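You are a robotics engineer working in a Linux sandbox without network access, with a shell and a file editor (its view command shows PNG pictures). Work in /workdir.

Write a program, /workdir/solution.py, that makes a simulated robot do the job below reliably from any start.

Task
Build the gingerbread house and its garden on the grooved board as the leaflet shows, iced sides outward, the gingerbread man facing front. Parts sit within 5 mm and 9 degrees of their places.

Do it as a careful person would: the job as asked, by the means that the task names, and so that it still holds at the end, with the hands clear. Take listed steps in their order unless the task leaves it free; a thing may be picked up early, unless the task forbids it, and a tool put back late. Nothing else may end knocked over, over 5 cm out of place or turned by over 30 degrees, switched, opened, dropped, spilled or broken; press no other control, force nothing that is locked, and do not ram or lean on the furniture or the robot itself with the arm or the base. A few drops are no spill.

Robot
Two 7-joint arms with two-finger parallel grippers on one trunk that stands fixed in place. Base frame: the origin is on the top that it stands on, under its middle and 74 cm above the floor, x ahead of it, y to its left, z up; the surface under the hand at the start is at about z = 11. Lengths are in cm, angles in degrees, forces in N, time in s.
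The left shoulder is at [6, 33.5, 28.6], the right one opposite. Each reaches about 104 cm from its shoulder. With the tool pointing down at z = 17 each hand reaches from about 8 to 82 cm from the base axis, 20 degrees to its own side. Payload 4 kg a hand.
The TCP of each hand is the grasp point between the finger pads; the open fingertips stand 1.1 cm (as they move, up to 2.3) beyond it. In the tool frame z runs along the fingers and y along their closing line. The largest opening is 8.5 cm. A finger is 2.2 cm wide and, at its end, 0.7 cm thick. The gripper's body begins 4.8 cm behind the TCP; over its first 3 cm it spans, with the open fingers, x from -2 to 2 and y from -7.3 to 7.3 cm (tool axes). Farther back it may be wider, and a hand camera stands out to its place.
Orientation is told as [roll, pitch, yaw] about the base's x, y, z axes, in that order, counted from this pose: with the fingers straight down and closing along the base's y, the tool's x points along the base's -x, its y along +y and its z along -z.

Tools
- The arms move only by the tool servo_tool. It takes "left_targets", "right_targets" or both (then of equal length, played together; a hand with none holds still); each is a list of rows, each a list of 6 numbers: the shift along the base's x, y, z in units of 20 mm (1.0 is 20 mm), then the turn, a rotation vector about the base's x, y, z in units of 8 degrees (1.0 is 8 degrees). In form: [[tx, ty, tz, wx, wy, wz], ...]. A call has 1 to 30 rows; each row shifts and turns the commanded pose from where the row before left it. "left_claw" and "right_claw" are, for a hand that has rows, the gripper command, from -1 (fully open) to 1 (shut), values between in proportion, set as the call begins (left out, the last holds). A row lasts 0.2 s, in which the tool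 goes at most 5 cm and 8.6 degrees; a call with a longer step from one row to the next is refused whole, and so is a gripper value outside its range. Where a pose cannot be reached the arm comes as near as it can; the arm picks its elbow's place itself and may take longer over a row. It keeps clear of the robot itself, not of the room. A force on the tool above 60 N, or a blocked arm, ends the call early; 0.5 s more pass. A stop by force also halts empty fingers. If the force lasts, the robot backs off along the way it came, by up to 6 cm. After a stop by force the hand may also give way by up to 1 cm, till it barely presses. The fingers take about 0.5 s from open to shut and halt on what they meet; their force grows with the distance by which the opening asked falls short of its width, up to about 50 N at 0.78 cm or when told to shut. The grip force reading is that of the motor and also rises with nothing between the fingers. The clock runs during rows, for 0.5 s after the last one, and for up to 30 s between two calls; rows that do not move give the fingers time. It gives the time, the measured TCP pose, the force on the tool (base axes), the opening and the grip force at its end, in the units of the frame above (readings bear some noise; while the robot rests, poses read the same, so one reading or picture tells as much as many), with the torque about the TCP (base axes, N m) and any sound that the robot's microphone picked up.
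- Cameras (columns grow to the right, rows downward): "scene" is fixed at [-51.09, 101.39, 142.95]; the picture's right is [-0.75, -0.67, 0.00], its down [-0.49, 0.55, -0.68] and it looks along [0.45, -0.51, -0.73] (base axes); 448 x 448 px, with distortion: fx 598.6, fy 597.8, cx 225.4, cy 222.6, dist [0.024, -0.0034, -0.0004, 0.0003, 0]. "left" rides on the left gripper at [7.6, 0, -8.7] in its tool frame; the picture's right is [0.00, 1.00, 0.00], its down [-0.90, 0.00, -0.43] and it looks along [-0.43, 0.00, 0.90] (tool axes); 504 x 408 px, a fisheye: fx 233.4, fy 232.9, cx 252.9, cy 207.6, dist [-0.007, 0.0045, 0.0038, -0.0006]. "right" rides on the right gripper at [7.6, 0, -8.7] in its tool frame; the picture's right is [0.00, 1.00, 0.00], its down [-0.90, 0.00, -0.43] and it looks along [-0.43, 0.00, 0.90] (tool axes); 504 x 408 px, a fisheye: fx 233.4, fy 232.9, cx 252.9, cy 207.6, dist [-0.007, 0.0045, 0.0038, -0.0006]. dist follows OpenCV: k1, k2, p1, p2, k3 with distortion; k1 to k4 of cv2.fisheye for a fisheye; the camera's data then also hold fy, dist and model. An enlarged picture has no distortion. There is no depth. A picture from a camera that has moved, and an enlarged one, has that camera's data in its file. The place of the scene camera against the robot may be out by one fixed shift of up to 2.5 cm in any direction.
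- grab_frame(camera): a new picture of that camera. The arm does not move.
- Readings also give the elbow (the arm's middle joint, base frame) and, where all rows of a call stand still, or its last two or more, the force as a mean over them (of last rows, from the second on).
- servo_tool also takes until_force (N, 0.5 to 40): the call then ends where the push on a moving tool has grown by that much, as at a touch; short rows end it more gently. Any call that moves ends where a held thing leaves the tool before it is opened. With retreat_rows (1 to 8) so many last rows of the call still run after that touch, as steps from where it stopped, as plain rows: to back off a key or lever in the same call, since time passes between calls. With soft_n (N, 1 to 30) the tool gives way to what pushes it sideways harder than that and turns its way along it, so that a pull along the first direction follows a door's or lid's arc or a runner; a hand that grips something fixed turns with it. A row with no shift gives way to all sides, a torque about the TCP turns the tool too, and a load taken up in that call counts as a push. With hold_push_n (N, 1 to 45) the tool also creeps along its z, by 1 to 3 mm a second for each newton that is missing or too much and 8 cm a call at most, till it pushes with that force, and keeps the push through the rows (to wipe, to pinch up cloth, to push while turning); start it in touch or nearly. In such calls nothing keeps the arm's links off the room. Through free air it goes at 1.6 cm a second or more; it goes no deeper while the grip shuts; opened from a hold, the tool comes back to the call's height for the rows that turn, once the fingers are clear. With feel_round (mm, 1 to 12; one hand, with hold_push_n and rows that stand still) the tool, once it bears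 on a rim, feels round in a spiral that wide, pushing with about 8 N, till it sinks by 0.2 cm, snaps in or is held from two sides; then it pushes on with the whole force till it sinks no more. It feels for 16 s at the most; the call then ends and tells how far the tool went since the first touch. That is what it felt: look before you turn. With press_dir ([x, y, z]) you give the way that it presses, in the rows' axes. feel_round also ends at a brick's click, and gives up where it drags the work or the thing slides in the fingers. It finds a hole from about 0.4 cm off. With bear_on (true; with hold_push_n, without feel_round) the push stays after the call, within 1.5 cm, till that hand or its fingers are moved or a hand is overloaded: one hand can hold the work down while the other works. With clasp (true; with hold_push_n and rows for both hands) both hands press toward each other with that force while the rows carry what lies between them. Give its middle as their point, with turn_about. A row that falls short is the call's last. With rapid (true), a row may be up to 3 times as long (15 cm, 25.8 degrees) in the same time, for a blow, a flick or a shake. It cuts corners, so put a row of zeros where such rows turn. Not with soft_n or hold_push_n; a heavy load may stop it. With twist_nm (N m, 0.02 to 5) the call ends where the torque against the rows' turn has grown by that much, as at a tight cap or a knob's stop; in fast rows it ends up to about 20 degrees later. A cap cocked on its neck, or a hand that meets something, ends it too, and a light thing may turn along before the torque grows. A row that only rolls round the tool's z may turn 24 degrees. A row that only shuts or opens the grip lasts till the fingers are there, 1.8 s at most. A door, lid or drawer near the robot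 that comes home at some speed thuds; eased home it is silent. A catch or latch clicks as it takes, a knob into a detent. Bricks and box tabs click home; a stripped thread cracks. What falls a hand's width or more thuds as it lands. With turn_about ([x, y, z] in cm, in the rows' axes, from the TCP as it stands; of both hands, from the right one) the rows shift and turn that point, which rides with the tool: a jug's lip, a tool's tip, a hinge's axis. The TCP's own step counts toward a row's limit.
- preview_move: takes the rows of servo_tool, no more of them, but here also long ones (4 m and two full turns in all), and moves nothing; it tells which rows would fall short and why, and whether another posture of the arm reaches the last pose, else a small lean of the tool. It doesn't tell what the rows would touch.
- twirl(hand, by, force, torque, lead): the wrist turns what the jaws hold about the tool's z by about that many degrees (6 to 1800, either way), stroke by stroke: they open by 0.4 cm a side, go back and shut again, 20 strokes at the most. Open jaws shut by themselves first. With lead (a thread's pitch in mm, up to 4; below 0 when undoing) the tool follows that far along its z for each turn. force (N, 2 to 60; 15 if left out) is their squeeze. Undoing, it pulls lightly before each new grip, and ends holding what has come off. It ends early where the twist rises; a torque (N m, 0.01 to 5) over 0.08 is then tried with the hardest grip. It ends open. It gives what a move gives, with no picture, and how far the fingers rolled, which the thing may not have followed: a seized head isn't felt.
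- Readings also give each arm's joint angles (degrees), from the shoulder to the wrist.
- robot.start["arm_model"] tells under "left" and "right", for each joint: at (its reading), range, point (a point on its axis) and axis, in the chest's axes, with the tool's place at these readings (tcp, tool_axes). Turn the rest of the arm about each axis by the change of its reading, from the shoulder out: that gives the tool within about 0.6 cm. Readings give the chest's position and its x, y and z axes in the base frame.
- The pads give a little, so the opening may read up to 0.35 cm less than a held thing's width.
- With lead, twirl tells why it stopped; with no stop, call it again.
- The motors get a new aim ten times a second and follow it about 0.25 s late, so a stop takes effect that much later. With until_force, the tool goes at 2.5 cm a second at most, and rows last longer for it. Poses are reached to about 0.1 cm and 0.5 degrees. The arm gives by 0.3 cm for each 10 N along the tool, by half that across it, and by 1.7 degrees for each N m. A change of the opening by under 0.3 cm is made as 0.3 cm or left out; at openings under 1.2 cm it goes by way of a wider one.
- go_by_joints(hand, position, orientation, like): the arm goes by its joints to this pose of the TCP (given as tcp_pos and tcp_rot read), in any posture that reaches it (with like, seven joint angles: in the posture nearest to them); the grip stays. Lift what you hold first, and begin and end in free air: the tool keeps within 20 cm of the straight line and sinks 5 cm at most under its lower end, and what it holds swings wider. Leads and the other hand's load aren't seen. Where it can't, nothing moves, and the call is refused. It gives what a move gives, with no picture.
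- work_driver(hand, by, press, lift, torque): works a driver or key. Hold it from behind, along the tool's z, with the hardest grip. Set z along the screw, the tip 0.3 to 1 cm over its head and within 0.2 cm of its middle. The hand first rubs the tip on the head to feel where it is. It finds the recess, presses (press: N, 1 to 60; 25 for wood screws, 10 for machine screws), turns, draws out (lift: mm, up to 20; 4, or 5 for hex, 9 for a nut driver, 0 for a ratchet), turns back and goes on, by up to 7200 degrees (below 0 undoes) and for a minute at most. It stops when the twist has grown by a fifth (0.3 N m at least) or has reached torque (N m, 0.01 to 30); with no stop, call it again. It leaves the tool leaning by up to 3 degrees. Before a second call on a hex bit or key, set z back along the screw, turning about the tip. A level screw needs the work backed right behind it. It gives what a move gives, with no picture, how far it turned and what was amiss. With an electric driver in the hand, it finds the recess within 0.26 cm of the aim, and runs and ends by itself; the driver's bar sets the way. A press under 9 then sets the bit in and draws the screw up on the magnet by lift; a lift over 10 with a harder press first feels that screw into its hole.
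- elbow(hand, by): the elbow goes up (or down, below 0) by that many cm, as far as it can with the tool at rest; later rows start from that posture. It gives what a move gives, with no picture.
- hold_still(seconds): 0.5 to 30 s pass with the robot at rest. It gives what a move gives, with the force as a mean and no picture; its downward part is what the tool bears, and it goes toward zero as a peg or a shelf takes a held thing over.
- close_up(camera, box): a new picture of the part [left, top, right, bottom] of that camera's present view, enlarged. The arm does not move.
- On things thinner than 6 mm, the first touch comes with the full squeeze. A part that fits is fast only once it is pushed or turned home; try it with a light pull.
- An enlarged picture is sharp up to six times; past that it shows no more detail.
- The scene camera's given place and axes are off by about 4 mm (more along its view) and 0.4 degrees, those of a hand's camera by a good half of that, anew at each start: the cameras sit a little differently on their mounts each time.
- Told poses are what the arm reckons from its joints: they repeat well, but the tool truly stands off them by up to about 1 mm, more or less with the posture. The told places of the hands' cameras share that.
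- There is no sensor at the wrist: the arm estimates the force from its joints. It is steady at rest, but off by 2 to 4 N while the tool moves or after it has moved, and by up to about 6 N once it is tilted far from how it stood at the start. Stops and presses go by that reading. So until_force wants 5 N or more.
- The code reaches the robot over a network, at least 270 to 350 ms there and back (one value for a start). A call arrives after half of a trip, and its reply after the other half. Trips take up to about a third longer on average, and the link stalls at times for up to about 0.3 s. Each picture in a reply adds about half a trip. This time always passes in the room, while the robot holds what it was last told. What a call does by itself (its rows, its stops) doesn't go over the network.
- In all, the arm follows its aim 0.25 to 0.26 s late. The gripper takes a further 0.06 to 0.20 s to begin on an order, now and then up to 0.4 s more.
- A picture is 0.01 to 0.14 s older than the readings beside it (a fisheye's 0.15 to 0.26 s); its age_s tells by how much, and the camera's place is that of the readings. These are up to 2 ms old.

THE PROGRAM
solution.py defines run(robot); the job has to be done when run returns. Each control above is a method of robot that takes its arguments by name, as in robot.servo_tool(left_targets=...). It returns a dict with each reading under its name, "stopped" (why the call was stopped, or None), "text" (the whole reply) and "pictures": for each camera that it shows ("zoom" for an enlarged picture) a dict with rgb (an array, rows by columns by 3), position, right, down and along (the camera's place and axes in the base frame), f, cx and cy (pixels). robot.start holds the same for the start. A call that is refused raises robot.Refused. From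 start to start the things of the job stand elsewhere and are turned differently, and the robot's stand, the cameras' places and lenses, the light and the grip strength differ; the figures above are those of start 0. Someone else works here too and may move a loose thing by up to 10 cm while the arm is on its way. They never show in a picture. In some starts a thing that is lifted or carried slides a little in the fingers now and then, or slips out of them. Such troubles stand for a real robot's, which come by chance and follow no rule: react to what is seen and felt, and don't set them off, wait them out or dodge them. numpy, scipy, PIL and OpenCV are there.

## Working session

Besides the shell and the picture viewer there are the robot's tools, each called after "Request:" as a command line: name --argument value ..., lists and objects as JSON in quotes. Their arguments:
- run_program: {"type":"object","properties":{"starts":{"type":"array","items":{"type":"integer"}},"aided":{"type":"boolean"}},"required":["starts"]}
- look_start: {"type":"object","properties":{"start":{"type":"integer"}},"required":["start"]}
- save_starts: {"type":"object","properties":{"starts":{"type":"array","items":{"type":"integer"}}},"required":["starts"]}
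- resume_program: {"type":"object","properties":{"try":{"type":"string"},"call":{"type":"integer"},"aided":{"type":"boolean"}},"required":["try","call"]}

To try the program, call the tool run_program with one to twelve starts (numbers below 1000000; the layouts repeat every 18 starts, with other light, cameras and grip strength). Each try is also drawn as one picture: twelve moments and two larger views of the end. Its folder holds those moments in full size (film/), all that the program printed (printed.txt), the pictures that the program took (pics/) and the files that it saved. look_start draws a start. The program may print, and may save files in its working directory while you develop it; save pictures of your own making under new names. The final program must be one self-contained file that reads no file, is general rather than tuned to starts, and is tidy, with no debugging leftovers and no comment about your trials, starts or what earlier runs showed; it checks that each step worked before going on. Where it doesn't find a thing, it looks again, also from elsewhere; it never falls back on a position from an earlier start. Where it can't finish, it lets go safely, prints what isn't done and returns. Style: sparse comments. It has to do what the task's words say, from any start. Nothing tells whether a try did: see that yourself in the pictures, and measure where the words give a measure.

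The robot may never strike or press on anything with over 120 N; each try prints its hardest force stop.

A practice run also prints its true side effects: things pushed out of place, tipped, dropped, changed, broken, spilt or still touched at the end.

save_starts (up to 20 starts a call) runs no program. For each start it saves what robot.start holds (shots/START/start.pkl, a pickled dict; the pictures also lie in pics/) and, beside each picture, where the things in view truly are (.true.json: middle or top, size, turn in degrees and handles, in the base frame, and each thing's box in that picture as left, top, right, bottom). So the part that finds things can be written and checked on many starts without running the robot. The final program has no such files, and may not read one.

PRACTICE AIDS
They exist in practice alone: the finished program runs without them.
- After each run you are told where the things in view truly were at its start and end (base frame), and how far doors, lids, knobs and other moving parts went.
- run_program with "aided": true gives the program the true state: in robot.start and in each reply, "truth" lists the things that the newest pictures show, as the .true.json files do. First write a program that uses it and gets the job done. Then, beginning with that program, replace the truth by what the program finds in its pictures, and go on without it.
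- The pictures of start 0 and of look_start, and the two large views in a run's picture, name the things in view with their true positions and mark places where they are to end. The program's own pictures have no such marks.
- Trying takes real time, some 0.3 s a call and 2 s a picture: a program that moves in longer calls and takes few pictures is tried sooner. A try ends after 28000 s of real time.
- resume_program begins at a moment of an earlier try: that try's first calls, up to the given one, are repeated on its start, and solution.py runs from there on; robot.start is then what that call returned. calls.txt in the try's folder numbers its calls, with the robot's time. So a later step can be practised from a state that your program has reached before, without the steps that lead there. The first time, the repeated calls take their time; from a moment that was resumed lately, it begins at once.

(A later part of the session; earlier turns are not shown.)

```bash
cd /workdir; cat src/m0_geom.py src/m1_shapes.py
```

```text
"""Builds the gingerbread house and its garden. Lengths are in cm, poses are 4x4 matrices."""
import itertools
from collections import Counter, namedtuple
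from contextlib import suppress
from functools import cache, cached_property

import cv2
import numpy as np
from scipy.optimize import least_squares
from scipy.spatial.transform import Rotation

HANDS = ("left", "right")
OTHER = {"left": "right", "right": "left"}
SIDE = {"left": 1.0, "right": -1.0}


class Trouble(Exception):
    """A step did not work."""


# ---------------------------------------------------------------- geometry

def rodrigues(vector):
    return cv2.Rodrigues(np.asarray(vector, float))[0]


def rotvec(matrix):
    sine = np.array([matrix[2, 1] - matrix[1, 2], matrix[0, 2] - matrix[2, 0], matrix[1, 0] - matrix[0, 1]]) / 2
    size, cosine = np.linalg.norm(sine), (np.trace(matrix[:3, :3]) - 1) / 2
    if cosine < -0.99:
        return Rotation.from_matrix(matrix[:3, :3]).as_rotvec()
    return sine * np.arctan2(size, cosine) / max(size, 1e-15)


def frame(rotation, position):
    pose = np.eye(4)
    pose[:3, :3], pose[:3, 3] = rotation, position
    return pose


def shift(x=0.0, y=0.0, z=0.0):
    return frame(np.eye(3), (x, y, z))


def turn(axis, degrees):
    return frame(rodrigues(np.eye(3)["xyz".index(axis)] * np.radians(degrees)), 0.0)


def nudge(six):
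    return frame(rodrigues(six[3:]), six[:3])


def inverse(pose):
    return frame(pose[:3, :3].T, -pose[:3, :3].T @ pose[:3, 3])


def carry(pose, points):
    return np.asarray(points, float) @ pose[:3, :3].T + pose[:3, 3]


def difference(a, b):
    """Shift and turn from pose a to pose b, in a's axes."""
    step = inverse(a) @ b
    return np.r_[step[:3, 3], rotvec(step)]


def stride(a, b):
    """Shift and turn from pose a to pose b, in the base's axes."""
    return np.r_[b[:3, 3] - a[:3, 3], rotvec(b[:3, :3] @ a[:3, :3].T)]


def close(a, b, distance, degrees=2.0):
    step = stride(a, b)
    return np.linalg.norm(step[:3]) < distance and np.degrees(np.linalg.norm(step[3:])) < degrees


def blend(a, b, fraction):
    step = stride(a, b) * fraction
    return frame(rodrigues(step[3:]) @ a[:3, :3], a[:3, 3] + step[:3])


def lifted(pose, z):
    return shift(z=max(0.0, z - pose[2, 3])) @ pose


def unit(vectors):
    return vectors / (np.linalg.norm(vectors, axis=-1, keepdims=True) + 1e-12)


def heading(pose):
    return np.degrees(np.arctan2(pose[1, 0], pose[0, 0]))


def level(pose, z=0.0):
    return shift(pose[0, 3], pose[1, 3], z) @ turn("z", heading(pose))


def wrap(degrees):
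    return (degrees + 180.0) % 360.0 - 180.0


def rectangle(x0, x1, y0, y1):
    return [(x0, y0), (x1, y0), (x1, y1), (x0, y1)]


def circle(radius, x=0.0, y=0.0, corners=20):
    angles = np.arange(corners) * 2 * np.pi / corners
    return np.c_[x + radius * np.cos(angles), y + radius * np.sin(angles)]


def mirrored(half):
    return list(half) + [(-x, y) for x, y in reversed(half) if x]


def spread(a, b, spacing, inset=0.0):
    length = np.linalg.norm(b - a)
    inset = min(inset, 0.45 * length)
    count = max(1, round((length - 2 * inset) / spacing))
    along = inset + (np.arange(count) + 0.5) / count * (length - 2 * inset)
    return a + along[:, None] * (b - a) / length


# ---------------------------------------------------------------- shapes

FLAT, UPRIGHT, SIDEWAYS = np.eye(4), turn("x", 90), turn("z", 90) @ turn("x", 90)


def prism(ring, low, high, place):
    """The two ends, the side normals and the axis of a prism."""
    ring = np.array(ring, float)
    if cv2.contourArea(np.float32(ring), True) < 0:
        ring = ring[::-1]
    lower, upper = (carry(place, np.c_[ring, np.full(len(ring), z)]) for z in (low, high))
    return lower, upper, unit(np.cross(np.roll(lower, -1, 0) - lower, place[:3, 2])), place[:3, 2]


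def edges(prisms):
    for lower, upper, sides, axis in prisms:
        for i in range(len(lower)):
            yield lower[i - 1], lower[i], sides[i - 1], -axis
            yield upper[i - 1], upper[i], sides[i - 1], axis
            if np.cross(sides[i - 1], sides[i]) @ axis > 0:
                yield lower[i], upper[i], sides[i - 1], sides[i]


def faces(prisms):
    """Polygons that cover the prisms, with sides short enough to bend in a fisheye."""
    for lower, upper, _, _ in prisms:
        for ring in (lower, upper, *np.stack([lower, np.roll(lower, -1, 0), np.roll(upper, -1, 0), upper], 1)):
            yield np.concatenate([np.linspace(a, b, 1 + int(np.linalg.norm(b - a) / 2.5), endpoint=False)
                                  for a, b in zip(ring, np.roll(ring, -1, 0))])


class Shape:
    """A solid made of prisms, each given as (ring, low, high, placement). The first one has the colour."""

    def __init__(self, parts, colour="biscuit"):
        self.parts, self.colour = parts, colour
        self.prisms = [prism(*part) for part in parts]
        self.corners = np.concatenate([np.r_[lower, upper] for lower, upper, _, _ in self.prisms])
        self.middle = (self.corners.min(0) + self.corners.max(0)) / 2
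        self.radius = np.linalg.norm(self.corners - self.middle, axis=1).max()
        self.marks = self.corners

    def miss(self, a, b):
        """How far the solid's points are apart at most between two poses."""
        return np.linalg.norm(carry(a, self.marks) - carry(b, self.marks), axis=1).max()

    @cached_property
    def faces(self):
        return list(faces(self.prisms))

    @property
    def cover(self):
        """The faces that can hide its own outline."""
        return self.faces

    @cached_property
    def cloud(self):
        points = np.concatenate([self.corners] + [spread(a, b, 0.7) for a, b, _, _ in edges(self.prisms)])
        return points[np.unique(np.round(points / 0.25), axis=0, return_index=True)[1]]

    @cached_property
    def planes(self):
        hulls = [prism(cv2.convexHull(np.float32(ring))[:, 0], *rest) for ring, *rest in self.parts]
        normals = [np.r_[sides, [-axis, axis]] for _, _, sides, axis in hulls]
        anchors = np.concatenate([np.r_[lower, lower[:1], upper[:1]] for lower, upper, _, _ in hulls])
        starts = np.cumsum([0] + [len(n) for n in normals[:-1]])
        normals = np.concatenate(normals)
        return normals.T, (normals * anchors).sum(1), starts

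    def gap(self, points):
        """A lower bound of the points' distance from the convex hulls of the prisms."""
        normals, offsets, starts = self.planes
        near = points[((points > self.corners.min(0) - 2) & (points < self.corners.max(0) + 2)).all(1)]
        return np.maximum.reduceat(near @ normals - offsets, starts, axis=1).min(initial=2.0)

    @cached_property
    def samples(self):
        return np.array([np.r_[p, unit(b - a), first, second] for a, b, first, second in edges(self.prisms[:1])
                         for p in spread(a, b, 0.25, 0.15)])

    def outline(self, eye):
        """Points, directions and outward normals of the edges that are in silhouette from eye."""
        points, along, first, second = np.split(self.samples, 4, axis=1)
        sight = eye - points
        keep = ((first * sight).sum(1) > 0) != ((second * sight).sum(1) > 0)
        return points[keep], along[keep], (first + second)[keep]


class Slab(Shape):
    """A flat block, known by the rims of its top and of the holes in it."""
    cover = ()

    def __init__(self, ring, height, colour, holes=(), islands=()):
        super().__init__([(ring, 0.0, height, FLAT)], colour)
        rims = []
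        for rings, sign, spacing in (([ring], 1, 0.4), (islands, 1, 0.35), (holes, -1, 0.3)):
            for _, top, sides, _ in (prism(each, 0.0, height, FLAT) for each in rings):
                for a, b, side in zip(top, np.roll(top, -1, 0), sides):
                    rims += [np.r_[p, unit(b - a), sign * side] for p in spread(a, b, spacing, 0.2)]
        self.rims = np.array(rims)

    def outline(self, eye):
        return np.split(self.rims, 3, axis=1)


class Post(Shape):
    """A stick with red bands and a red head, which is given as (radius, height) pairs."""

    def __init__(self, stem, bands, head):
        widest = max(head)[0]
        super().__init__([(circle(0.9 * widest, corners=10), head[1][1], head[-2][1], FLAT),
                          (circle(stem, corners=8), 0.0, head[-1][1], FLAT)], "red")
        self.stem, self.bands, self.marks = stem, bands, np.outer([0.0, head[-1][1]], [0.0, 0.0, 1.0])
        self.head = np.concatenate([np.c_[circle(r, corners=36), np.full(36, z)] for r, z in head])

    @cached_property
    def cover(self):
        return list(faces(self.prisms[:1]))

    def outline(self, eye):
        up, sight = np.array([0.0, 0.0, 1.0]), unit(eye - self.head.mean(0))
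        side = unit(np.cross(up, sight))
        near = np.cross(side, up)
        rows = [np.r_[self.head[np.argmax(self.head @ outward)], np.cross(outward, sight), outward]
                for outward in circle(1.0) @ [side, np.cross(sight, side)]]
        for (low, high), sign in itertools.product(self.bands, (-1, 1)):
            rows += [np.r_[sign * self.stem * side + z * up, up, sign * side] for z in np.linspace(low, high, 5)[1:4]]
            rows.append(np.r_[self.stem * near + (high if sign > 0 else low) * up, side, sign * up])
        return np.split(np.array(rows), 3, axis=1)


THICK, GROOVE, TOP, SEAT = 0.7, 0.76, 1.8, 0.6
WIDEST, TIP = 8.5, 2.35


def plate(half_outline):
    """x runs along a plate and z up from its foot; its iced side looks toward -y."""
    return Shape([(mirrored(half_outline), -THICK / 2, THICK / 2, UPRIGHT)])


def slot(x, y, length, width=GROOVE):
    return rectangle(x - length / 2, x + length / 2, y - width / 2, y + width / 2)


def box(x0, x1, y0, y1, z0, z1):
    return rectangle(x0, x1, y0, y1), z0, z1, FLAT


def rod(radius, low, high):
    return circle(radius, corners=12), low, high, FLAT


BOARD = Slab(
    slot(0, 0, 29, 25), TOP, "white",
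    holes=[slot(0, 4.5, 11.06, 12.04), slot(-2.2, -3.39, GROOVE, 2.86), slot(4.2, -6.0, 3.46)]
    + [ring for s in (-1, 1)
       for ring in (slot(s * 10.6, -4.8, 3.06), slot(s * 8.5, -10.8, 7.26), circle(0.5, s * 2.7, -10.8, 10))],
    islands=[slot(0, 4.5, 9.54, 10.52)])
RACK = Shape([box(-9.95, 9.95, -17.45, 2.45, 0.0, 1.6)])
LEAFLET = Shape([([(0.0, 0.0), (18.5, 0.0), (18.5, 26.8), (17.6, 26.8)], -21.2, 21.2, SIDEWAYS)])
MAST = Shape([rod(5.1, 0.0, 6.0), box(-10.0, 7.5, -3.2, 3.2, 6.0, 13.0), rod(2.5, 13.0, 60.0)])
COLUMN = Shape([rod(5.5, 0.0, 6.0), rod(5.25, 6.0, 19.0), rod(5.7, 19.0, 22.5), rod(7.2, 22.5, 34.0)])
SURROUNDINGS = Shape([box(-40.0, 40.0, -72.0, -62.0, 0.0, 70.0)])
UPPER_ARM = Shape([rod(5.5, 0.0, 42.0)])

TIERS = [(3.1, 0.0), (1.68, 2.37), (2.49, 2.37), (1.27, 4.57), (1.9, 4.57)]
EAVES = [(5.5, 0.0), (5.5, 5.07), (7.03, 6.05), (7.75, 6.93), (7.32, 7.35), (6.85, 6.82), (0.0, 12.55)]
SHAPES = {
    "wall": plate([(5.25, 0.0), (5.25, 7.42)]),
    "plain gable": plate(EAVES),
    "doorway gable": plate([(0.0, 5.48), (0.68, 5.48), (1.38, 4.74), (1.38, 0.0)] + EAVES),
    "door": plate([(1.4, 0.0), (1.4, 4.45), (0.7, 5.3)]),
    "lower tree": plate([(1.5, 0.0), (1.5, 1.3)] + [(x, z + 1.3) for x, z in TIERS]
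                        + [(0.75, 7.8), (0.39, 7.6), (0.39, 4.87)]),
    "upper tree": plate([(0.39, 3.53), (0.39, 0.33), (0.62, 0.0)] + TIERS + [(0.0, 8.05)]),
    "fence": plate([(3.6, 0.0), (3.6, 3.3), (2.88, 4.2), (2.16, 3.3), (1.44, 4.2), (0.72, 3.3), (0.0, 4.2)]),
    "man": plate([(1.7, 0.0), (1.7, 1.25), (1.05, 3.8), (2.0, 3.9), (2.3, 4.4), (2.0, 4.9), (0.6, 5.2),
                  (1.0, 5.7), (1.0, 6.45), (0.5, 7.0)]),
    "roof": Shape([box(-4.35, 4.35, -7.5, 7.5, 0.0, THICK), rod(1.05, THICK, 2.3)]),
    "chimney": Shape([(mirrored([(0.0, 1.4), (1.7, 0.0), (1.9, 0.0), (1.9, 4.05)]), -1.3, 1.3, UPRIGHT),
                      box(-2.0, 2.0, -1.4, 1.4, 4.05, 4.5)]),
    "post": Post(0.45, [(1.4, 1.8), (2.2, 2.6), (3.0, 3.4)],
                 [(0.5, 4.0), (0.75, 4.4), (0.84, 4.8), (0.84, 5.4), (0.75, 5.8), (0.55, 6.15), (0.25, 6.3)]),
}
TOPS = {
    "rack": Slab(slot(0, -7.5, 19.9, 19.9), 1.6, "biscuit"),
    "leaflet": Slab(slot(0, 8.5, 42.0, 17.0), 0.2, "red"),
    "roof": Slab(slot(0, 0, 8.7, 15.0), THICK, "biscuit"),
    "chimney": Slab(slot(0, 0, 4.0, 2.8), 4.5, "white"),
    "post": Slab(circle(0.85, corners=12), 5.2, "red"),
}


def drawn_back(opening):
    """How far the fingertips are drawn back from where they are when shut."""
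    return 1.2 * (opening / WIDEST) ** 2.7


@cache
def gripper(opening, whole=True):
    """The hand in the tool frame; without whole, only what its own camera sees of it."""
    half, back = opening / 2, drawn_back(opening)
    parts = [(mirrored([(1.6, -5.0), (4.3, -8.3), (4.3, -10.0)]), -1.85, 1.85, SIDEWAYS)]
    for side in (-1, 1):
        knuckle = [(half + 0.2, 1.45), (half + 1.5, 1.45), (half + 3.3, 2.1), (half + 3.7, 2.7), (half + 0.2, 3.3)]
        links = [(half + 3.7, 2.7 + back), (6.5 + 0.25 * half, 6.4 + 0.65 * half),
                 (6.2 + 0.2 * half, 7.3 + 0.6 * half), (3.0, 6.0 + 0.6 * half), (half + 0.2, 3.3 + back)]
        for ring, lift, width in ((rectangle(half, half + 0.7, -TIP, 1.5), back, 1.1),
                                  (rectangle(half, half + 1.4, -1.7, 2.0), back, 0.8),
                                  (knuckle, back, 1.45), (links, 0.0, 1.85)):
            parts.append(([(side * y, -h - lift) for y, h in ring], -width, width, SIDEWAYS))
    if whole:
        parts += [rod(4.1, -31.0, -10.0), box(3.5, 9.9, -1.5, 1.5, -12.5, -8.4),
                  box(-5.7, -3.0, -1.6, 1.6, -12.5, -8.3), box(3.0, 8.2, -4.6, 4.6, -18.0, -13.2)]
    return Shape(parts)


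def clearance(shape, pose, others):
    """The least gap between a shape and others, which are (shape, pose) pairs; 2 cm counts as free."""
    least, middle = 2.0, carry(pose, shape.middle)
    for other, place in others:
        if np.linalg.norm(carry(place, other.middle) - middle) < shape.radius + other.radius + least:
            relative = inverse(pose) @ place
            least = min(least, shape.gap(carry(relative, other.cloud)),
                        other.gap(carry(inverse(relative), shape.cloud)))
    return least
```

```bash
cd /workdir; cat src/m2_vision.py src/m3_arm.py
```

```text
# ---------------------------------------------------------------- vision

MOUNT = shift(7.57, 0.0, -8.73) @ turn("y", -25.49) @ turn("z", 90)

COLOURS = {
    "white": lambda r, g, b: np.minimum(np.minimum(r, g), b),
    "biscuit": lambda r, g, b: (2 * r - g - b) / (r + g + b + 0.12),
    "red": lambda r, g, b: (r - 2 * g + b) / (r + g + b + 0.12),
}


class View:
    """A picture with its lens and the place of its camera."""

    def __init__(self, picture, mount=MOUNT):
        axes = np.transpose([picture[key] for key in ("right", "down", "along")])
        self.tool = frame(Rotation.from_matrix(axes).as_matrix(), picture["position"]) @ inverse(MOUNT)
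        self.pose = self.tool @ mount
        self.rgb = np.float32(picture["rgb"]) / 255
        self.size = np.array(self.rgb.shape[1::-1])
        self.focal = np.array([picture["f"], picture.get("fy", picture["f"])])
        self.centre = np.array([picture["cx"], picture["cy"]]) - 0.5
        self.fisheye = picture["dist"] if picture.get("model") == "fisheye" else None
        self.rim = np.full(self.rgb.shape[:2], self.fisheye is not None, np.uint8)
        cv2.circle(self.rim, self.centre.astype(int).tolist(), self.size[0] // 2 - 8, 0, -1)
        self.hidden, self.own, self.layers = self.rim, [], {}

    def project(self, points):
        local = (points - self.pose[:3, 3]) @ self.pose[:3, :3]
        if self.fisheye is None:
            return local[..., :2] / np.maximum(local[..., 2:], 0.5) * self.focal + self.centre
        radius = np.linalg.norm(local[..., :2], axis=-1, keepdims=True) + 1e-9
        angle = np.arctan2(radius, local[..., 2:])
        bent = angle * np.polyval([*self.fisheye[::-1], 1.0], np.minimum(angle, 1.3) ** 2)
        return local[..., :2] / radius * bent * self.focal + self.centre

    def scale(self, points):
        """Pixels to the centimetre at the points."""
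        return self.focal[0] / np.linalg.norm(points - self.pose[:3, 3], axis=-1)

    def layer(self, colour):
        if colour not in self.layers:
            self.layers[colour] = COLOURS[colour](*cv2.split(cv2.GaussianBlur(self.rgb, (0, 0), 0.8)))
        return self.layers[colour]

    def paint(self, polygons, pose):
        mask = np.zeros_like(self.rim)
        points = carry(pose, np.concatenate(polygons))
        ahead = (points - self.pose[:3, 3]) @ self.pose[:3, 2] > 1.0
        pixels = np.round(np.clip(self.project(points), -4000, 4000) * 8).astype(np.int32)
        ends = np.cumsum([len(polygon) for polygon in polygons])
        for first, last in zip([0, *ends], ends):
            if ahead[first:last].any():
                cv2.fillPoly(mask, [pixels[first:last][ahead[first:last]]], 1, shift=3)
        return mask

    def hide(self, solids, margin=3):
        """Leaves out the robot and the solids, which are (shape, pose) pairs, from now on."""
        mask = self.rim.copy()
        for shape, pose in [*self.own, *solids]:
            mask |= self.paint(shape.faces, pose)
        self.hidden = cv2.dilate(mask, np.ones((2 * margin + 1, 2 * margin + 1), np.uint8))
        return self

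    def free(self, pixels):
        x, y = np.round(np.clip(pixels, 0, self.size - 1)).astype(int).T
        return ((pixels > 3) & (pixels < self.size - 4)).all(-1) & (self.hidden[y, x] == 0).T


def sample(image, pixels):
    pixels = np.float32(pixels)
    return cv2.remap(image, pixels[..., 0], pixels[..., 1], cv2.INTER_LINEAR, borderMode=cv2.BORDER_REPLICATE)


def visible_outline(view, shape, pose, floor=-1.0):
    """Outline points above the floor, in the shape's frame, that the view can show, with pixels and normals."""
    points, along, outward = shape.outline(carry(inverse(pose), view.pose[:3, 3]))
    pixels = view.project(carry(pose, points))
    tangent = unit(view.project(carry(pose, points + 0.01 * along)) - pixels)
    normal = np.c_[-tangent[:, 1], tangent[:, 0]]
    normal *= np.sign(((view.project(carry(pose, points + 0.01 * outward)) - pixels) * normal).sum(1))[:, None]
    keep = view.free(pixels) & (points[:, 2] > floor)
    if keep.any() and shape.cover:
        keep &= sample(view.paint(shape.cover, pose), (pixels + 2.5 * normal)[None])[0] == 0
    return points[keep], pixels[keep], normal[keep]


def edge_offsets(image, pixels, normal, reach):
    """How far along each normal the image falls most steeply, and by how much."""
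    steps = np.arange(-np.ceil(reach) - 2, np.ceil(reach) + 2.1, 0.5)
    profile = sample(image, pixels[:, None] + steps[None, :, None] * normal[:, None])
    fall, steps = profile[:, :-6] - profile[:, 6:], steps[3:-3]
    best = np.argmax(fall * np.exp(-0.35 * (steps / reach) ** 2), axis=1)
    rows, inner = np.arange(len(best)), np.clip(best, 1, len(steps) - 2)
    before, peak, after = (fall[rows, inner + k] for k in (-1, 0, 1))
    fraction = np.clip(0.5 * (before - after) / np.minimum(before - 2 * peak + after, -1e-6), -1.5, 1.5)
    return steps[inner] + 0.5 * fraction, np.where(best == inner, peak, 0.0)


Fit = namedtuple("Fit", "pose expected found share covariance")


def fit(shape, pose, views, doubt, reaches, axes=np.eye(4), prior=None, floor=-1.0):
    """Fits the shape's outline to the views' edges, which are sought within each of the reaches in turn.

    doubt is that of the prior pose, in cm and degrees along the axes, which are a pose in the shape's frame.
    Blur makes edges swell, so each view's swell is fitted too.
    """
    def moved(six):
        return pose @ axes @ nudge(six) @ inverse(axes)

    prior = pose if prior is None else prior
    stiffness = 1.0 / np.r_[doubt[:3], np.radians(doubt[3:]), np.full(len(views), 0.3)]
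    swell = np.zeros(len(views))
    for reach in reaches:
        matches = []
        for index, view in enumerate(views):
            points, pixels, normal = visible_outline(view, shape, pose, floor)
            if len(points):
                width = max(2.0, reach * view.scale(carry(pose, shape.middle)))
                offset, contrast = edge_offsets(view.layer(shape.colour), pixels, normal, width)
                weight = np.clip((contrast - 0.04) / 0.1, 0.0, 1.0)
                matches.append((index, points, normal, (pixels * normal).sum(1) + offset, weight, width))
        for _ in range(4):
            rows, errors = [np.diag(stiffness)], [-stiffness * np.r_[difference(prior @ axes, pose @ axes), swell]]
            probes = [pose] + [moved(1e-4 * axis) for axis in np.eye(6)]
            expected = found = 0
            for index, points, normal, goal, weight, width in matches:
                values = (views[index].project(np.array([carry(probe, points) for probe in probes])) * normal).sum(2)
                error = goal - values[0] - swell[index]
                trust = np.sqrt(weight) / (1 + (error / max(0.8, 0.3 * width)) ** 2) / 1.5
                slopes = np.c_[(values[1:] - values[0]).T / 1e-4, np.eye(len(views))[[index] * len(points)]]
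                rows.append(slopes * trust[:, None])
                errors.append(error * trust)
                expected += len(points)
                found += int(((np.abs(error) < max(1.2, 0.6 * width)) & (weight > 0.3)).sum())
            system = np.vstack(rows)
            covariance = np.linalg.inv(system.T @ system)
            step = covariance @ system.T @ np.concatenate(errors)
            pose, swell = moved(step[:6]), swell + step[6:]
    return Fit(pose, expected, found, found / max(expected, 1), covariance[:6, :6])


def search(slab, views, region, yaws, count=1, cell=0.4):
    """The best level poses for the slab's top in a region (x0, x1, y0, y1), as (contrast, pose) pairs."""
    border = np.ceil(slab.radius + np.abs(slab.middle[:2]).max())
    xs, ys = (np.arange(low - border, high + border, cell) for low, high in np.reshape(region, (2, 2)))
    grid = np.stack(np.meshgrid(xs, ys, slab.rims[0, 2], indexing="ij"), -1)[:, :, 0]
    total, weight = np.zeros((2, *grid.shape[:2]), np.float32)
    for view in views:
        pixels = view.project(grid)
        share = view.free(pixels) * view.scale(grid) ** 2
        total += share * sample(view.layer(slab.colour), pixels)
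        weight += share
    seen = np.float32(weight > 0)
    image = total / np.maximum(weight, 1e-6)
    half = int(border / cell)
    scores = []
    for yaw in yaws:
        means = []
        for depth in (-0.55, 0.45):
            cells = np.round(carry(turn("z", yaw), slab.rims[:, :3] + depth * slab.rims[:, 6:]) / cell).astype(int)
            kernel = np.zeros((2 * half + 1, 2 * half + 1), np.float32)
            np.add.at(kernel, (cells[:, 0] + half, cells[:, 1] + half), 1 / len(cells))
            means.append([cv2.filter2D(layer, -1, kernel)[half:-half, half:-half] for layer in (image, seen)])
        (inside, inner), (outside, outer) = means
        contrast = inside / np.maximum(inner, 1e-3) - outside / np.maximum(outer, 1e-3)
        scores.append(contrast * np.clip(2 * np.minimum(inner, outer) - 0.6, 0.0, 1.0))
    best, which = np.max(scores, axis=0), np.argmax(scores, axis=0)
    found = []
    for _ in range(count):
        i, j = np.unravel_index(np.argmax(best), best.shape)
        found.append((best[i, j], shift(xs[i + half], ys[j + half]) @ turn("z", yaws[which[i, j]])))
        cv2.circle(best, (int(j), int(i)), int(0.7 * slab.radius / cell), -1.0, -1)
    return found


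def calibrate(views, board):
    """The cameras' true mounts and the board's pose, from each hand's views of the board."""
    sightings = []
    for index, hand in enumerate(HANDS):
        for view in views[hand]:
            seen = fit(BOARD, board, [view], [1, 1, 1, 1, 1, 2], [1.0, 0.6, 0.4, 0.25, 0.2])
            if seen.found > 100 and seen.share > 0.6:
                noise = seen.covariance + np.diag(np.repeat([0.04, 0.0015], 3) ** 2)
                weights = np.linalg.inv(np.linalg.cholesky(noise))
                sightings.append((index, view.tool, inverse(view.pose) @ seen.pose, weights))
    doubt = np.r_[np.tile(np.repeat([0.2, 0.005], 3), 2), 2.0, 2.0, 0.03, 0.0007, 0.0007, 0.1]

    def errors(x):
        *mounts, place = (base @ nudge(six) for base, six in zip((MOUNT, MOUNT, board), x.reshape(3, 6)))
        return np.concatenate([weights @ difference(place, tool @ mounts[index] @ seen)
                               for index, tool, seen, weights in sightings] + [x / doubt])

    solution = least_squares(errors, np.zeros(18), x_scale=doubt).x.reshape(3, 6)
    return {hand: MOUNT @ nudge(six) for hand, six in zip(HANDS, solution)}, level(board @ nudge(solution[2]))


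# ---------------------------------------------------------------- arms

DOWN = turn("y", 180)
BALL_RADII = np.array([5.0, 7.5, 7.5, 6.0] + [6.0] * 7)


def hand_at(position, yaw, lean=0.0):
    """A tool pose with the fingers down, then leaned so that its camera looks farther out."""
    return shift(*position) @ turn("z", yaw) @ turn("y", -lean) @ DOWN


def paced(keys, pace=1.0):
    """Poses a row apart along the keys, easing in and out."""
    steps = [stride(a, b) for a, b in zip(keys, keys[1:])]
    lengths = [max(np.linalg.norm(s[:3]) / 4.6, np.degrees(np.linalg.norm(s[3:])) / 8.0, 1e-6) for s in steps]
    marks = np.r_[0.0, np.cumsum(lengths)] / pace
    shares = np.ones(int(np.ceil(marks[-1] + 0.999)))
    shares[[0, -1]] = 0.5
    places = np.interp(np.cumsum(shares) / shares.sum() * marks[-1], marks, np.arange(len(keys)))
    starts = np.minimum(places.astype(int), len(keys) - 2)
    return [blend(keys[i], keys[i + 1], place - i) for i, place in zip(starts, places)]


class Arm:
    """The kinematics of one arm, with joint angles in degrees."""

    def __init__(self, hand, start):
        model = start["arm_model"][hand]
        chest = frame(np.transpose(start["chest axes"]), start["chest position"])
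        self.side, self.at, self.limits = SIDE[hand], np.array(model["at"]), np.array(model["range"])
        self.points = carry(chest, model["point"])
        self.axes = unit(np.array(model["axis"]) @ chest[:3, :3].T)
        self.tool = chest @ frame(Rotation.from_matrix(np.transpose(model["tool_axes"])).as_matrix(), model["tcp"])
        self.shoulder = self.points[1]
        self.links = np.linalg.norm(np.diff([*self.points[1::2], self.tool[:3, 3]], axis=0), axis=1)

    def forward(self, joints):
        motion, points, axes = np.eye(4), np.empty((7, 3)), np.empty((7, 3))
        for i, angle in enumerate(np.radians(joints - self.at)):
            points[i], axes[i] = carry(motion, self.points[i]), motion[:3, :3] @ self.axes[i]
            rotation = rodrigues(self.axes[i] * angle)
            motion = motion @ frame(rotation, self.points[i] - rotation @ self.points[i])
        return motion @ self.tool, points, axes

    def posture(self, tool):
        """Roughly the joint angles that reach the pose with the elbow at its highest."""
        upper, fore, hand = self.links
        x, y, z = tool[:3, 3] - hand * tool[:3, 2] - self.shoulder
        bend = np.arccos(np.clip((x * x + y * y + z * z - upper ** 2 - fore ** 2) / (2 * upper * fore), -1, 1))
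        swing = np.arctan2(y, x)
        pitch = np.arctan2(np.hypot(x, y), z) - np.arctan2(fore * np.sin(bend), upper + fore * np.cos(bend))
        wrist = (rodrigues([0, 0, swing]) @ rodrigues([0, pitch + bend, 0])).T @ tool[:3, :3] * [-1, -1, 1]
        roll, flex = np.arctan2(wrist[1, 2], wrist[0, 2]), np.arccos(np.clip(wrist[2, 2], -1, 1))
        twist = np.arctan2(wrist[2, 1], -wrist[2, 0])
        return np.degrees([-self.side * swing, pitch, 0.0, bend, self.side * roll, flex, self.side * twist])

    def slack(self, joints):
        """Degrees to the nearest joint limit, stretched elbow or straight wrist."""
        limits = np.minimum(joints - self.limits[:, 0], self.limits[:, 1] - joints).min()
        return min(limits, joints[3] - 15.0, abs(joints[5]) - 8.0)

    def toward(self, joints, goal):
        """The least change of the joints that reaches the goal, as the servo makes it."""
        for _ in range(2):
            tool, points, axes = self.forward(joints)
            jacobian = np.vstack([np.cross(axes, tool[:3, 3] - points).T, axes.T])
            joints = joints + np.degrees(np.linalg.lstsq(jacobian, stride(tool, goal), rcond=None)[0])
        return joints

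    def follow(self, joints, poses, slack):
        """The postures along the poses, or None if the arm can't get through them with so much slack."""
        trail, least = [joints], min(slack, self.slack(joints) - 0.5)
        for goal in poses:
            trail.append(self.toward(trail[-1], goal))
            if self.slack(trail[-1]) < least or np.abs(trail[-1] - trail[-2]).max() > 35.0:
                return None
        return trail

    def sweep(self, joints, goal):
        """Poses from a posture to the goal that go round the arm's own base and unwind the wrist."""
        start, end = self.forward(joints)[0], self.toward(self.posture(goal), goal)
        poses = []
        for fraction in np.linspace(0.0, 1.0, 13)[1:-1]:
            poses.append(self.forward(joints + fraction * (end - joints))[0])
            poses[-1][2, 3] = start[2, 3] + fraction * (goal[2, 3] - start[2, 3])
        return poses + [goal]

    def links_in_view(self, joints):
        points = self.forward(joints)[1]
        along = unit(points[3] - points[1])
        across = unit(np.cross(along, [1.0, 0.0, 0.01]))
        upper_arm = frame(np.c_[across, np.cross(along, across), along], points[1])
        return [(COLUMN, shift(*self.points[0, :2])), (UPPER_ARM, upper_arm)]

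    def balls(self, joints):
        """Centres of the balls that cover the hand, the forearm and the upper arm."""
        tool, points, _ = self.forward(joints)
        hand = carry(tool, [(0, 0, -1), (0, 0, -8), (4, 0, -14), (0, 0, -23)])
        return np.r_[hand, np.linspace(points[5], points[3], 4), np.linspace(points[3], points[1], 5)[1:-1]]


class Rig:
    """The robot, moved by poses. aims holds the poses that the hands were last told."""

    def __init__(self, robot):
        self.robot = robot
        self.arms = {hand: Arm(hand, robot.start) for hand in HANDS}
        self.lenses = {hand: View(robot.start["pictures"][hand]) for hand in HANDS}
        self.mounts = dict.fromkeys(HANDS, MOUNT)
        self.read(robot.start)
        self.aims = dict(self.tools)

    def read(self, reply):
        self.stopped = reply["stopped"]
        self.joints, self.opening, self.squeeze, self.force = (
            {hand: np.array(reply[f"{hand}_{key}"]) for hand in HANDS}
            for key in ("joint angles", "opening", "gripper_force", "wrist_force"))
        self.tools = {
            hand: frame(Rotation.from_euler("xyz", reply[f"{hand}_tcp_rot"], degrees=True).as_matrix(),
                        reply[f"{hand}_tcp_pos"]) @ DOWN for hand in HANDS}

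    def call(self, control, **arguments):
        try:
            self.read(getattr(self.robot, control)(**arguments))
        except self.robot.Refused as refusal:
            raise Trouble(f"a move was refused: {refusal}") from refusal

    def at(self, hand, goal):
        return close(self.tools[hand], goal, 0.5)

    def move(self, paths, openings=None, rest=0, **options):
        """Plays the hands' poses together, a row each, and then rests for so many rows."""
        openings = openings or {}
        count = max(map(len, paths.values()), default=0) + rest
        rows = {}
        for hand in {*paths, *openings}:
            poses = [self.aims[hand], *paths.get(hand, [])]
            poses += poses[-1:] * (count + 1 - len(poses))
            rows[hand] = np.array([stride(a, b) for a, b in zip(poses, poses[1:])]) / np.repeat([2, np.radians(8)], 3)
        options.update({f"{hand}_claw": float(1 - 2 * min(gap, WIDEST) / WIDEST) for hand, gap in openings.items()})
        for chunk in np.array_split(np.arange(count), -(-count // 30)):
            self.call("servo_tool", **{f"{hand}_targets": rows[hand][chunk].round(5).tolist() for hand in rows},
                      **options)
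            options = {key: value for key, value in options.items() if not key.endswith("claw")}
            if self.stopped:
                self.aims.update({hand: self.tools[hand] for hand in rows})
                return
        for hand, path in paths.items():
            if path:
                self.aims[hand] = blend(path[-1], self.tools[hand], 0.2 if self.at(hand, path[-1]) else 1.0)

    def jump(self, hand, tool):
        """Goes to the pose by the joints, which also brings the elbow back to the top."""
        angles = Rotation.from_matrix((tool @ DOWN)[:3, :3]).as_euler("xyz", degrees=True)
        self.call("go_by_joints", hand=hand, position=tool[:3, 3].tolist(), orientation=angles.tolist(),
                  like=self.arms[hand].posture(tool).tolist())
        self.aims[hand] = self.tools[hand]

    def look(self, hand, points=None):
        """A picture of the hand's camera, enlarged to the points if they are given."""
        if points is None:
            picture = self.robot.grab_frame(camera=hand)["pictures"][hand]
        else:
            lens = self.lenses[hand]
            lens.pose = self.tools[hand] @ self.mounts[hand]
            pixels = lens.project(points)
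            half = np.clip(np.ptp(pixels, axis=0).max() / 2 + 12, 42, 170)
            middle = np.clip((pixels.min(0) + pixels.max(0)) / 2, half, lens.size - half)
            window = np.r_[middle - half, middle + half].astype(int).tolist()
            picture = self.robot.close_up(camera=hand, box=window)["pictures"]["zoom"]
        view = View(picture, self.mounts[hand])
        self.tools[hand] = view.tool
        view.own = self.body(hand)
        return view.hide([])

    def body(self, camera):
        """The solids of the robot that can come into that hand's pictures."""
        hands = [(gripper(round(float(self.opening[hand]), 1), hand != camera), self.tools[hand]) for hand in HANDS]
        return hands + [link for hand in HANDS for link in self.arms[hand].links_in_view(self.joints[hand])]
```

```bash
cd /workdir; cat src/m4_scene.py
```

```text
# ---------------------------------------------------------------- scene

ON_BOTH_RACKS = [("wall", 3.2, -5.0), ("lower tree", -4.6, -10.0), ("upper tree", 4.6, -10.0), ("fence", 4.0, -15.0)]
ON_RACK = {"left": [("doorway gable", 0.0, 0.0), ("door", -6.8, -5.0)] + ON_BOTH_RACKS,
           "right": [("plain gable", 0.0, 0.0), ("man", -6.2, -5.0)] + ON_BOTH_RACKS}
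LOOSE = {"roof": 2, "chimney": 1, "post": 2}
LEAST_CONTRAST = {"roof": 0.14, "chimney": 0.2, "post": 0.14}
LEAST_SHARE = {"roof": 0.7, "chimney": 0.65, "post": 0.3}
STANDING = [1.0, 1.0, 0.03, 0.1, 0.1, 4.0]


class Part:
    """home is the table, a hand's name for the rack on that side, or the board; place is set once it is built in."""

    def __init__(self, kind, pose, home="table"):
        self.kind, self.shape, self.pose, self.home = kind, SHAPES[kind], pose, home
        self.place = self.seen = None


class Scene:
    """What stands where on the table."""

    def __init__(self, arms):
        self.robot = [(MAST, np.eye(4))] + [(COLUMN, shift(*arm.points[0, :2])) for arm in arms.values()]
        self.board, self.leaflet, self.racks, self.parts = None, None, {}, []

    def part_solids(self, *without):
        return [(part.shape, part.pose) for part in self.parts if part not in without]

    def solids(self, *without):
        middle = shift(*self.table().reshape(2, 2).mean(1))
        fixed = [(BOARD, self.board), (LEAFLET, self.leaflet), (SURROUNDINGS, middle)]
        return self.robot + fixed + [(RACK, pose) for pose in self.racks.values()] + self.part_solids(*without)

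    def table(self):
        x, y = np.mean([pose[:2, 3] for pose in self.racks.values()], axis=0)
        return np.array([x - 49.0, x + 31.0, y - 61.7, y + 61.7])

    def waiting(self, kind):
        return [part for part in self.parts if part.kind == kind and part.place is None]

    def missing(self, kind):
        return LOOSE.get(kind, 0) - sum(part.kind == kind for part in self.parts)

    def find_fixtures(self, views):
        """Finds the board and the racks roughly; tells whether they were all seen."""
        (contrast, board), = search(BOARD, views, (10, 55, -30, 35), np.arange(-116.0, -63.0, 2.0))
        self.board = level(fit(BOARD, board, views, STANDING, [0.8, 0.5, 0.3]).pose)
        contrasts = [contrast]
        for hand in HANDS:
            x, y = self.board[:2, 3] + [10.0, SIDE[hand] * 30.0]
            (contrast, self.racks[hand]), = search(
                TOPS["rack"], views, (x - 12, x + 12, y - 10, y + 10), np.arange(-96.0, -83.0, 3.0))
            contrasts.append(contrast)
        return min(contrasts) > 0.1

    def measure_fixtures(self, views):
        self.parts = [Part(kind, self.racks[hand] @ shift(-SIDE[hand] * outward, back, 0.4), hand)
                      for hand in HANDS for kind, outward, back in ON_RACK[hand]]
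        for hand in HANDS:
            self.measure_rack(hand, views, STANDING, [1.0, 0.6, 0.4, 0.3])
        x0, x1, y0, y1 = self.table()
        for view in views:
            view.hide([(BOARD, self.board), *((RACK, pose) for pose in self.racks.values()), *self.part_solids()])
        region = (x1 - 30, x1 - 12, (y0 + y1) / 2 - 12, (y0 + y1) / 2 + 12)
        (_, self.leaflet), = search(TOPS["leaflet"], views, region, np.arange(-105.0, -74.0, 1.0))

    def measure_rack(self, hand, views, doubt, reaches):
        seen = fit(RACK, self.racks[hand], [view.hide(self.part_solids()) for view in views], doubt, reaches)
        if seen.found > 30 and seen.share > 0.5:
            change = level(seen.pose) @ inverse(self.racks[hand])
            self.racks[hand] = level(seen.pose)
            for part in self.parts:
                if part.home == hand:
                    part.pose = change @ part.pose

    def find_loose(self, kind, views, region, count):
        """Adds up to so many parts of that kind that stand in the region."""
        top, shape = TOPS[kind], TOPS[kind] if kind == "chimney" else SHAPES[kind]
        alike = [solid for solid in self.solids() if kind != "post" or solid[0] not in (BOARD, RACK, MAST)]
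        for view in views:
            view.hide(alike, 1)
        yaws = np.arange(0.0, 180.0, {"roof": 6.0, "chimney": 15.0, "post": 180.0}[kind])
        found = []
        for contrast, pose in search(top, views, region, yaws, count + 3):
            if contrast > LEAST_CONTRAST[kind] and len(found) < count:
                seen = fit(shape, pose, views, STANDING, [0.7, 0.4, 0.25])
                if seen.found >= 12 and seen.share > LEAST_SHARE[kind]:
                    found.append(Part(kind, level(seen.pose)))
        self.parts += found
        return found

    def find_on_board(self, part, views):
        """The fit of a part that has been let go on the board, where its foot is hidden and one end may have caught."""
        floor = TOP + 0.2 - part.pose[2, 3] if part.pose[2, 3] < TOP else -1.0
        starts = [part.pose] + [part.pose @ shift(z=0.6) @ turn("y", tilt) for tilt in (-9, 9) if part.kind == "fence"]
        return max((fit(part.shape, start, views, [0.3, 0.3, 0.3, 3.0, 3.0, 3.0], [0.8, 0.5, 0.3, 0.15],
                        shift(*part.shape.middle), floor=floor) for start in starts), key=lambda each: each.found)

    def find_again(self, part, view, near):
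        """Measures a part's pose anew from above it or from near by; tells whether it may still be there."""
        if part.home == "table":
            self.parts.remove(part)
            found = self.find_loose(part.kind, [view], np.repeat(part.pose[:2, 3], 2) + [-12, 12, -12, 12], 1)
            self.parts = [each for each in self.parts if each not in found] + [part]
            if found:
                part.pose = min((found[0].pose @ turn("z", yaw) for yaw in (0, 180)),
                                key=lambda pose: part.shape.miss(pose, part.pose))
                return True
        if part.home in HANDS and not near:
            self.measure_rack(part.home, [view], [0.3, 0.3, 0.03, 0.1, 0.1, 1.0], [0.5, 0.3, 0.2])
            return True
        view.hide(self.part_solids(part))
        seen = self.find_on_board(part, [view]) if part.home == "board" else fit(
            part.shape, part.pose, [view], [0.15, 0.2, 0.03, 0.3, 0.1, 0.4], [0.45, 0.3, 0.15],
            floor=1.4 if part.home in HANDS else -1.0)
        report("sighted", part, view, seen)
        if seen.share > 0.4:
            part.pose = seen.pose
        return seen.share > 0.3 or seen.expected < 15 or part.kind not in LOOSE
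```

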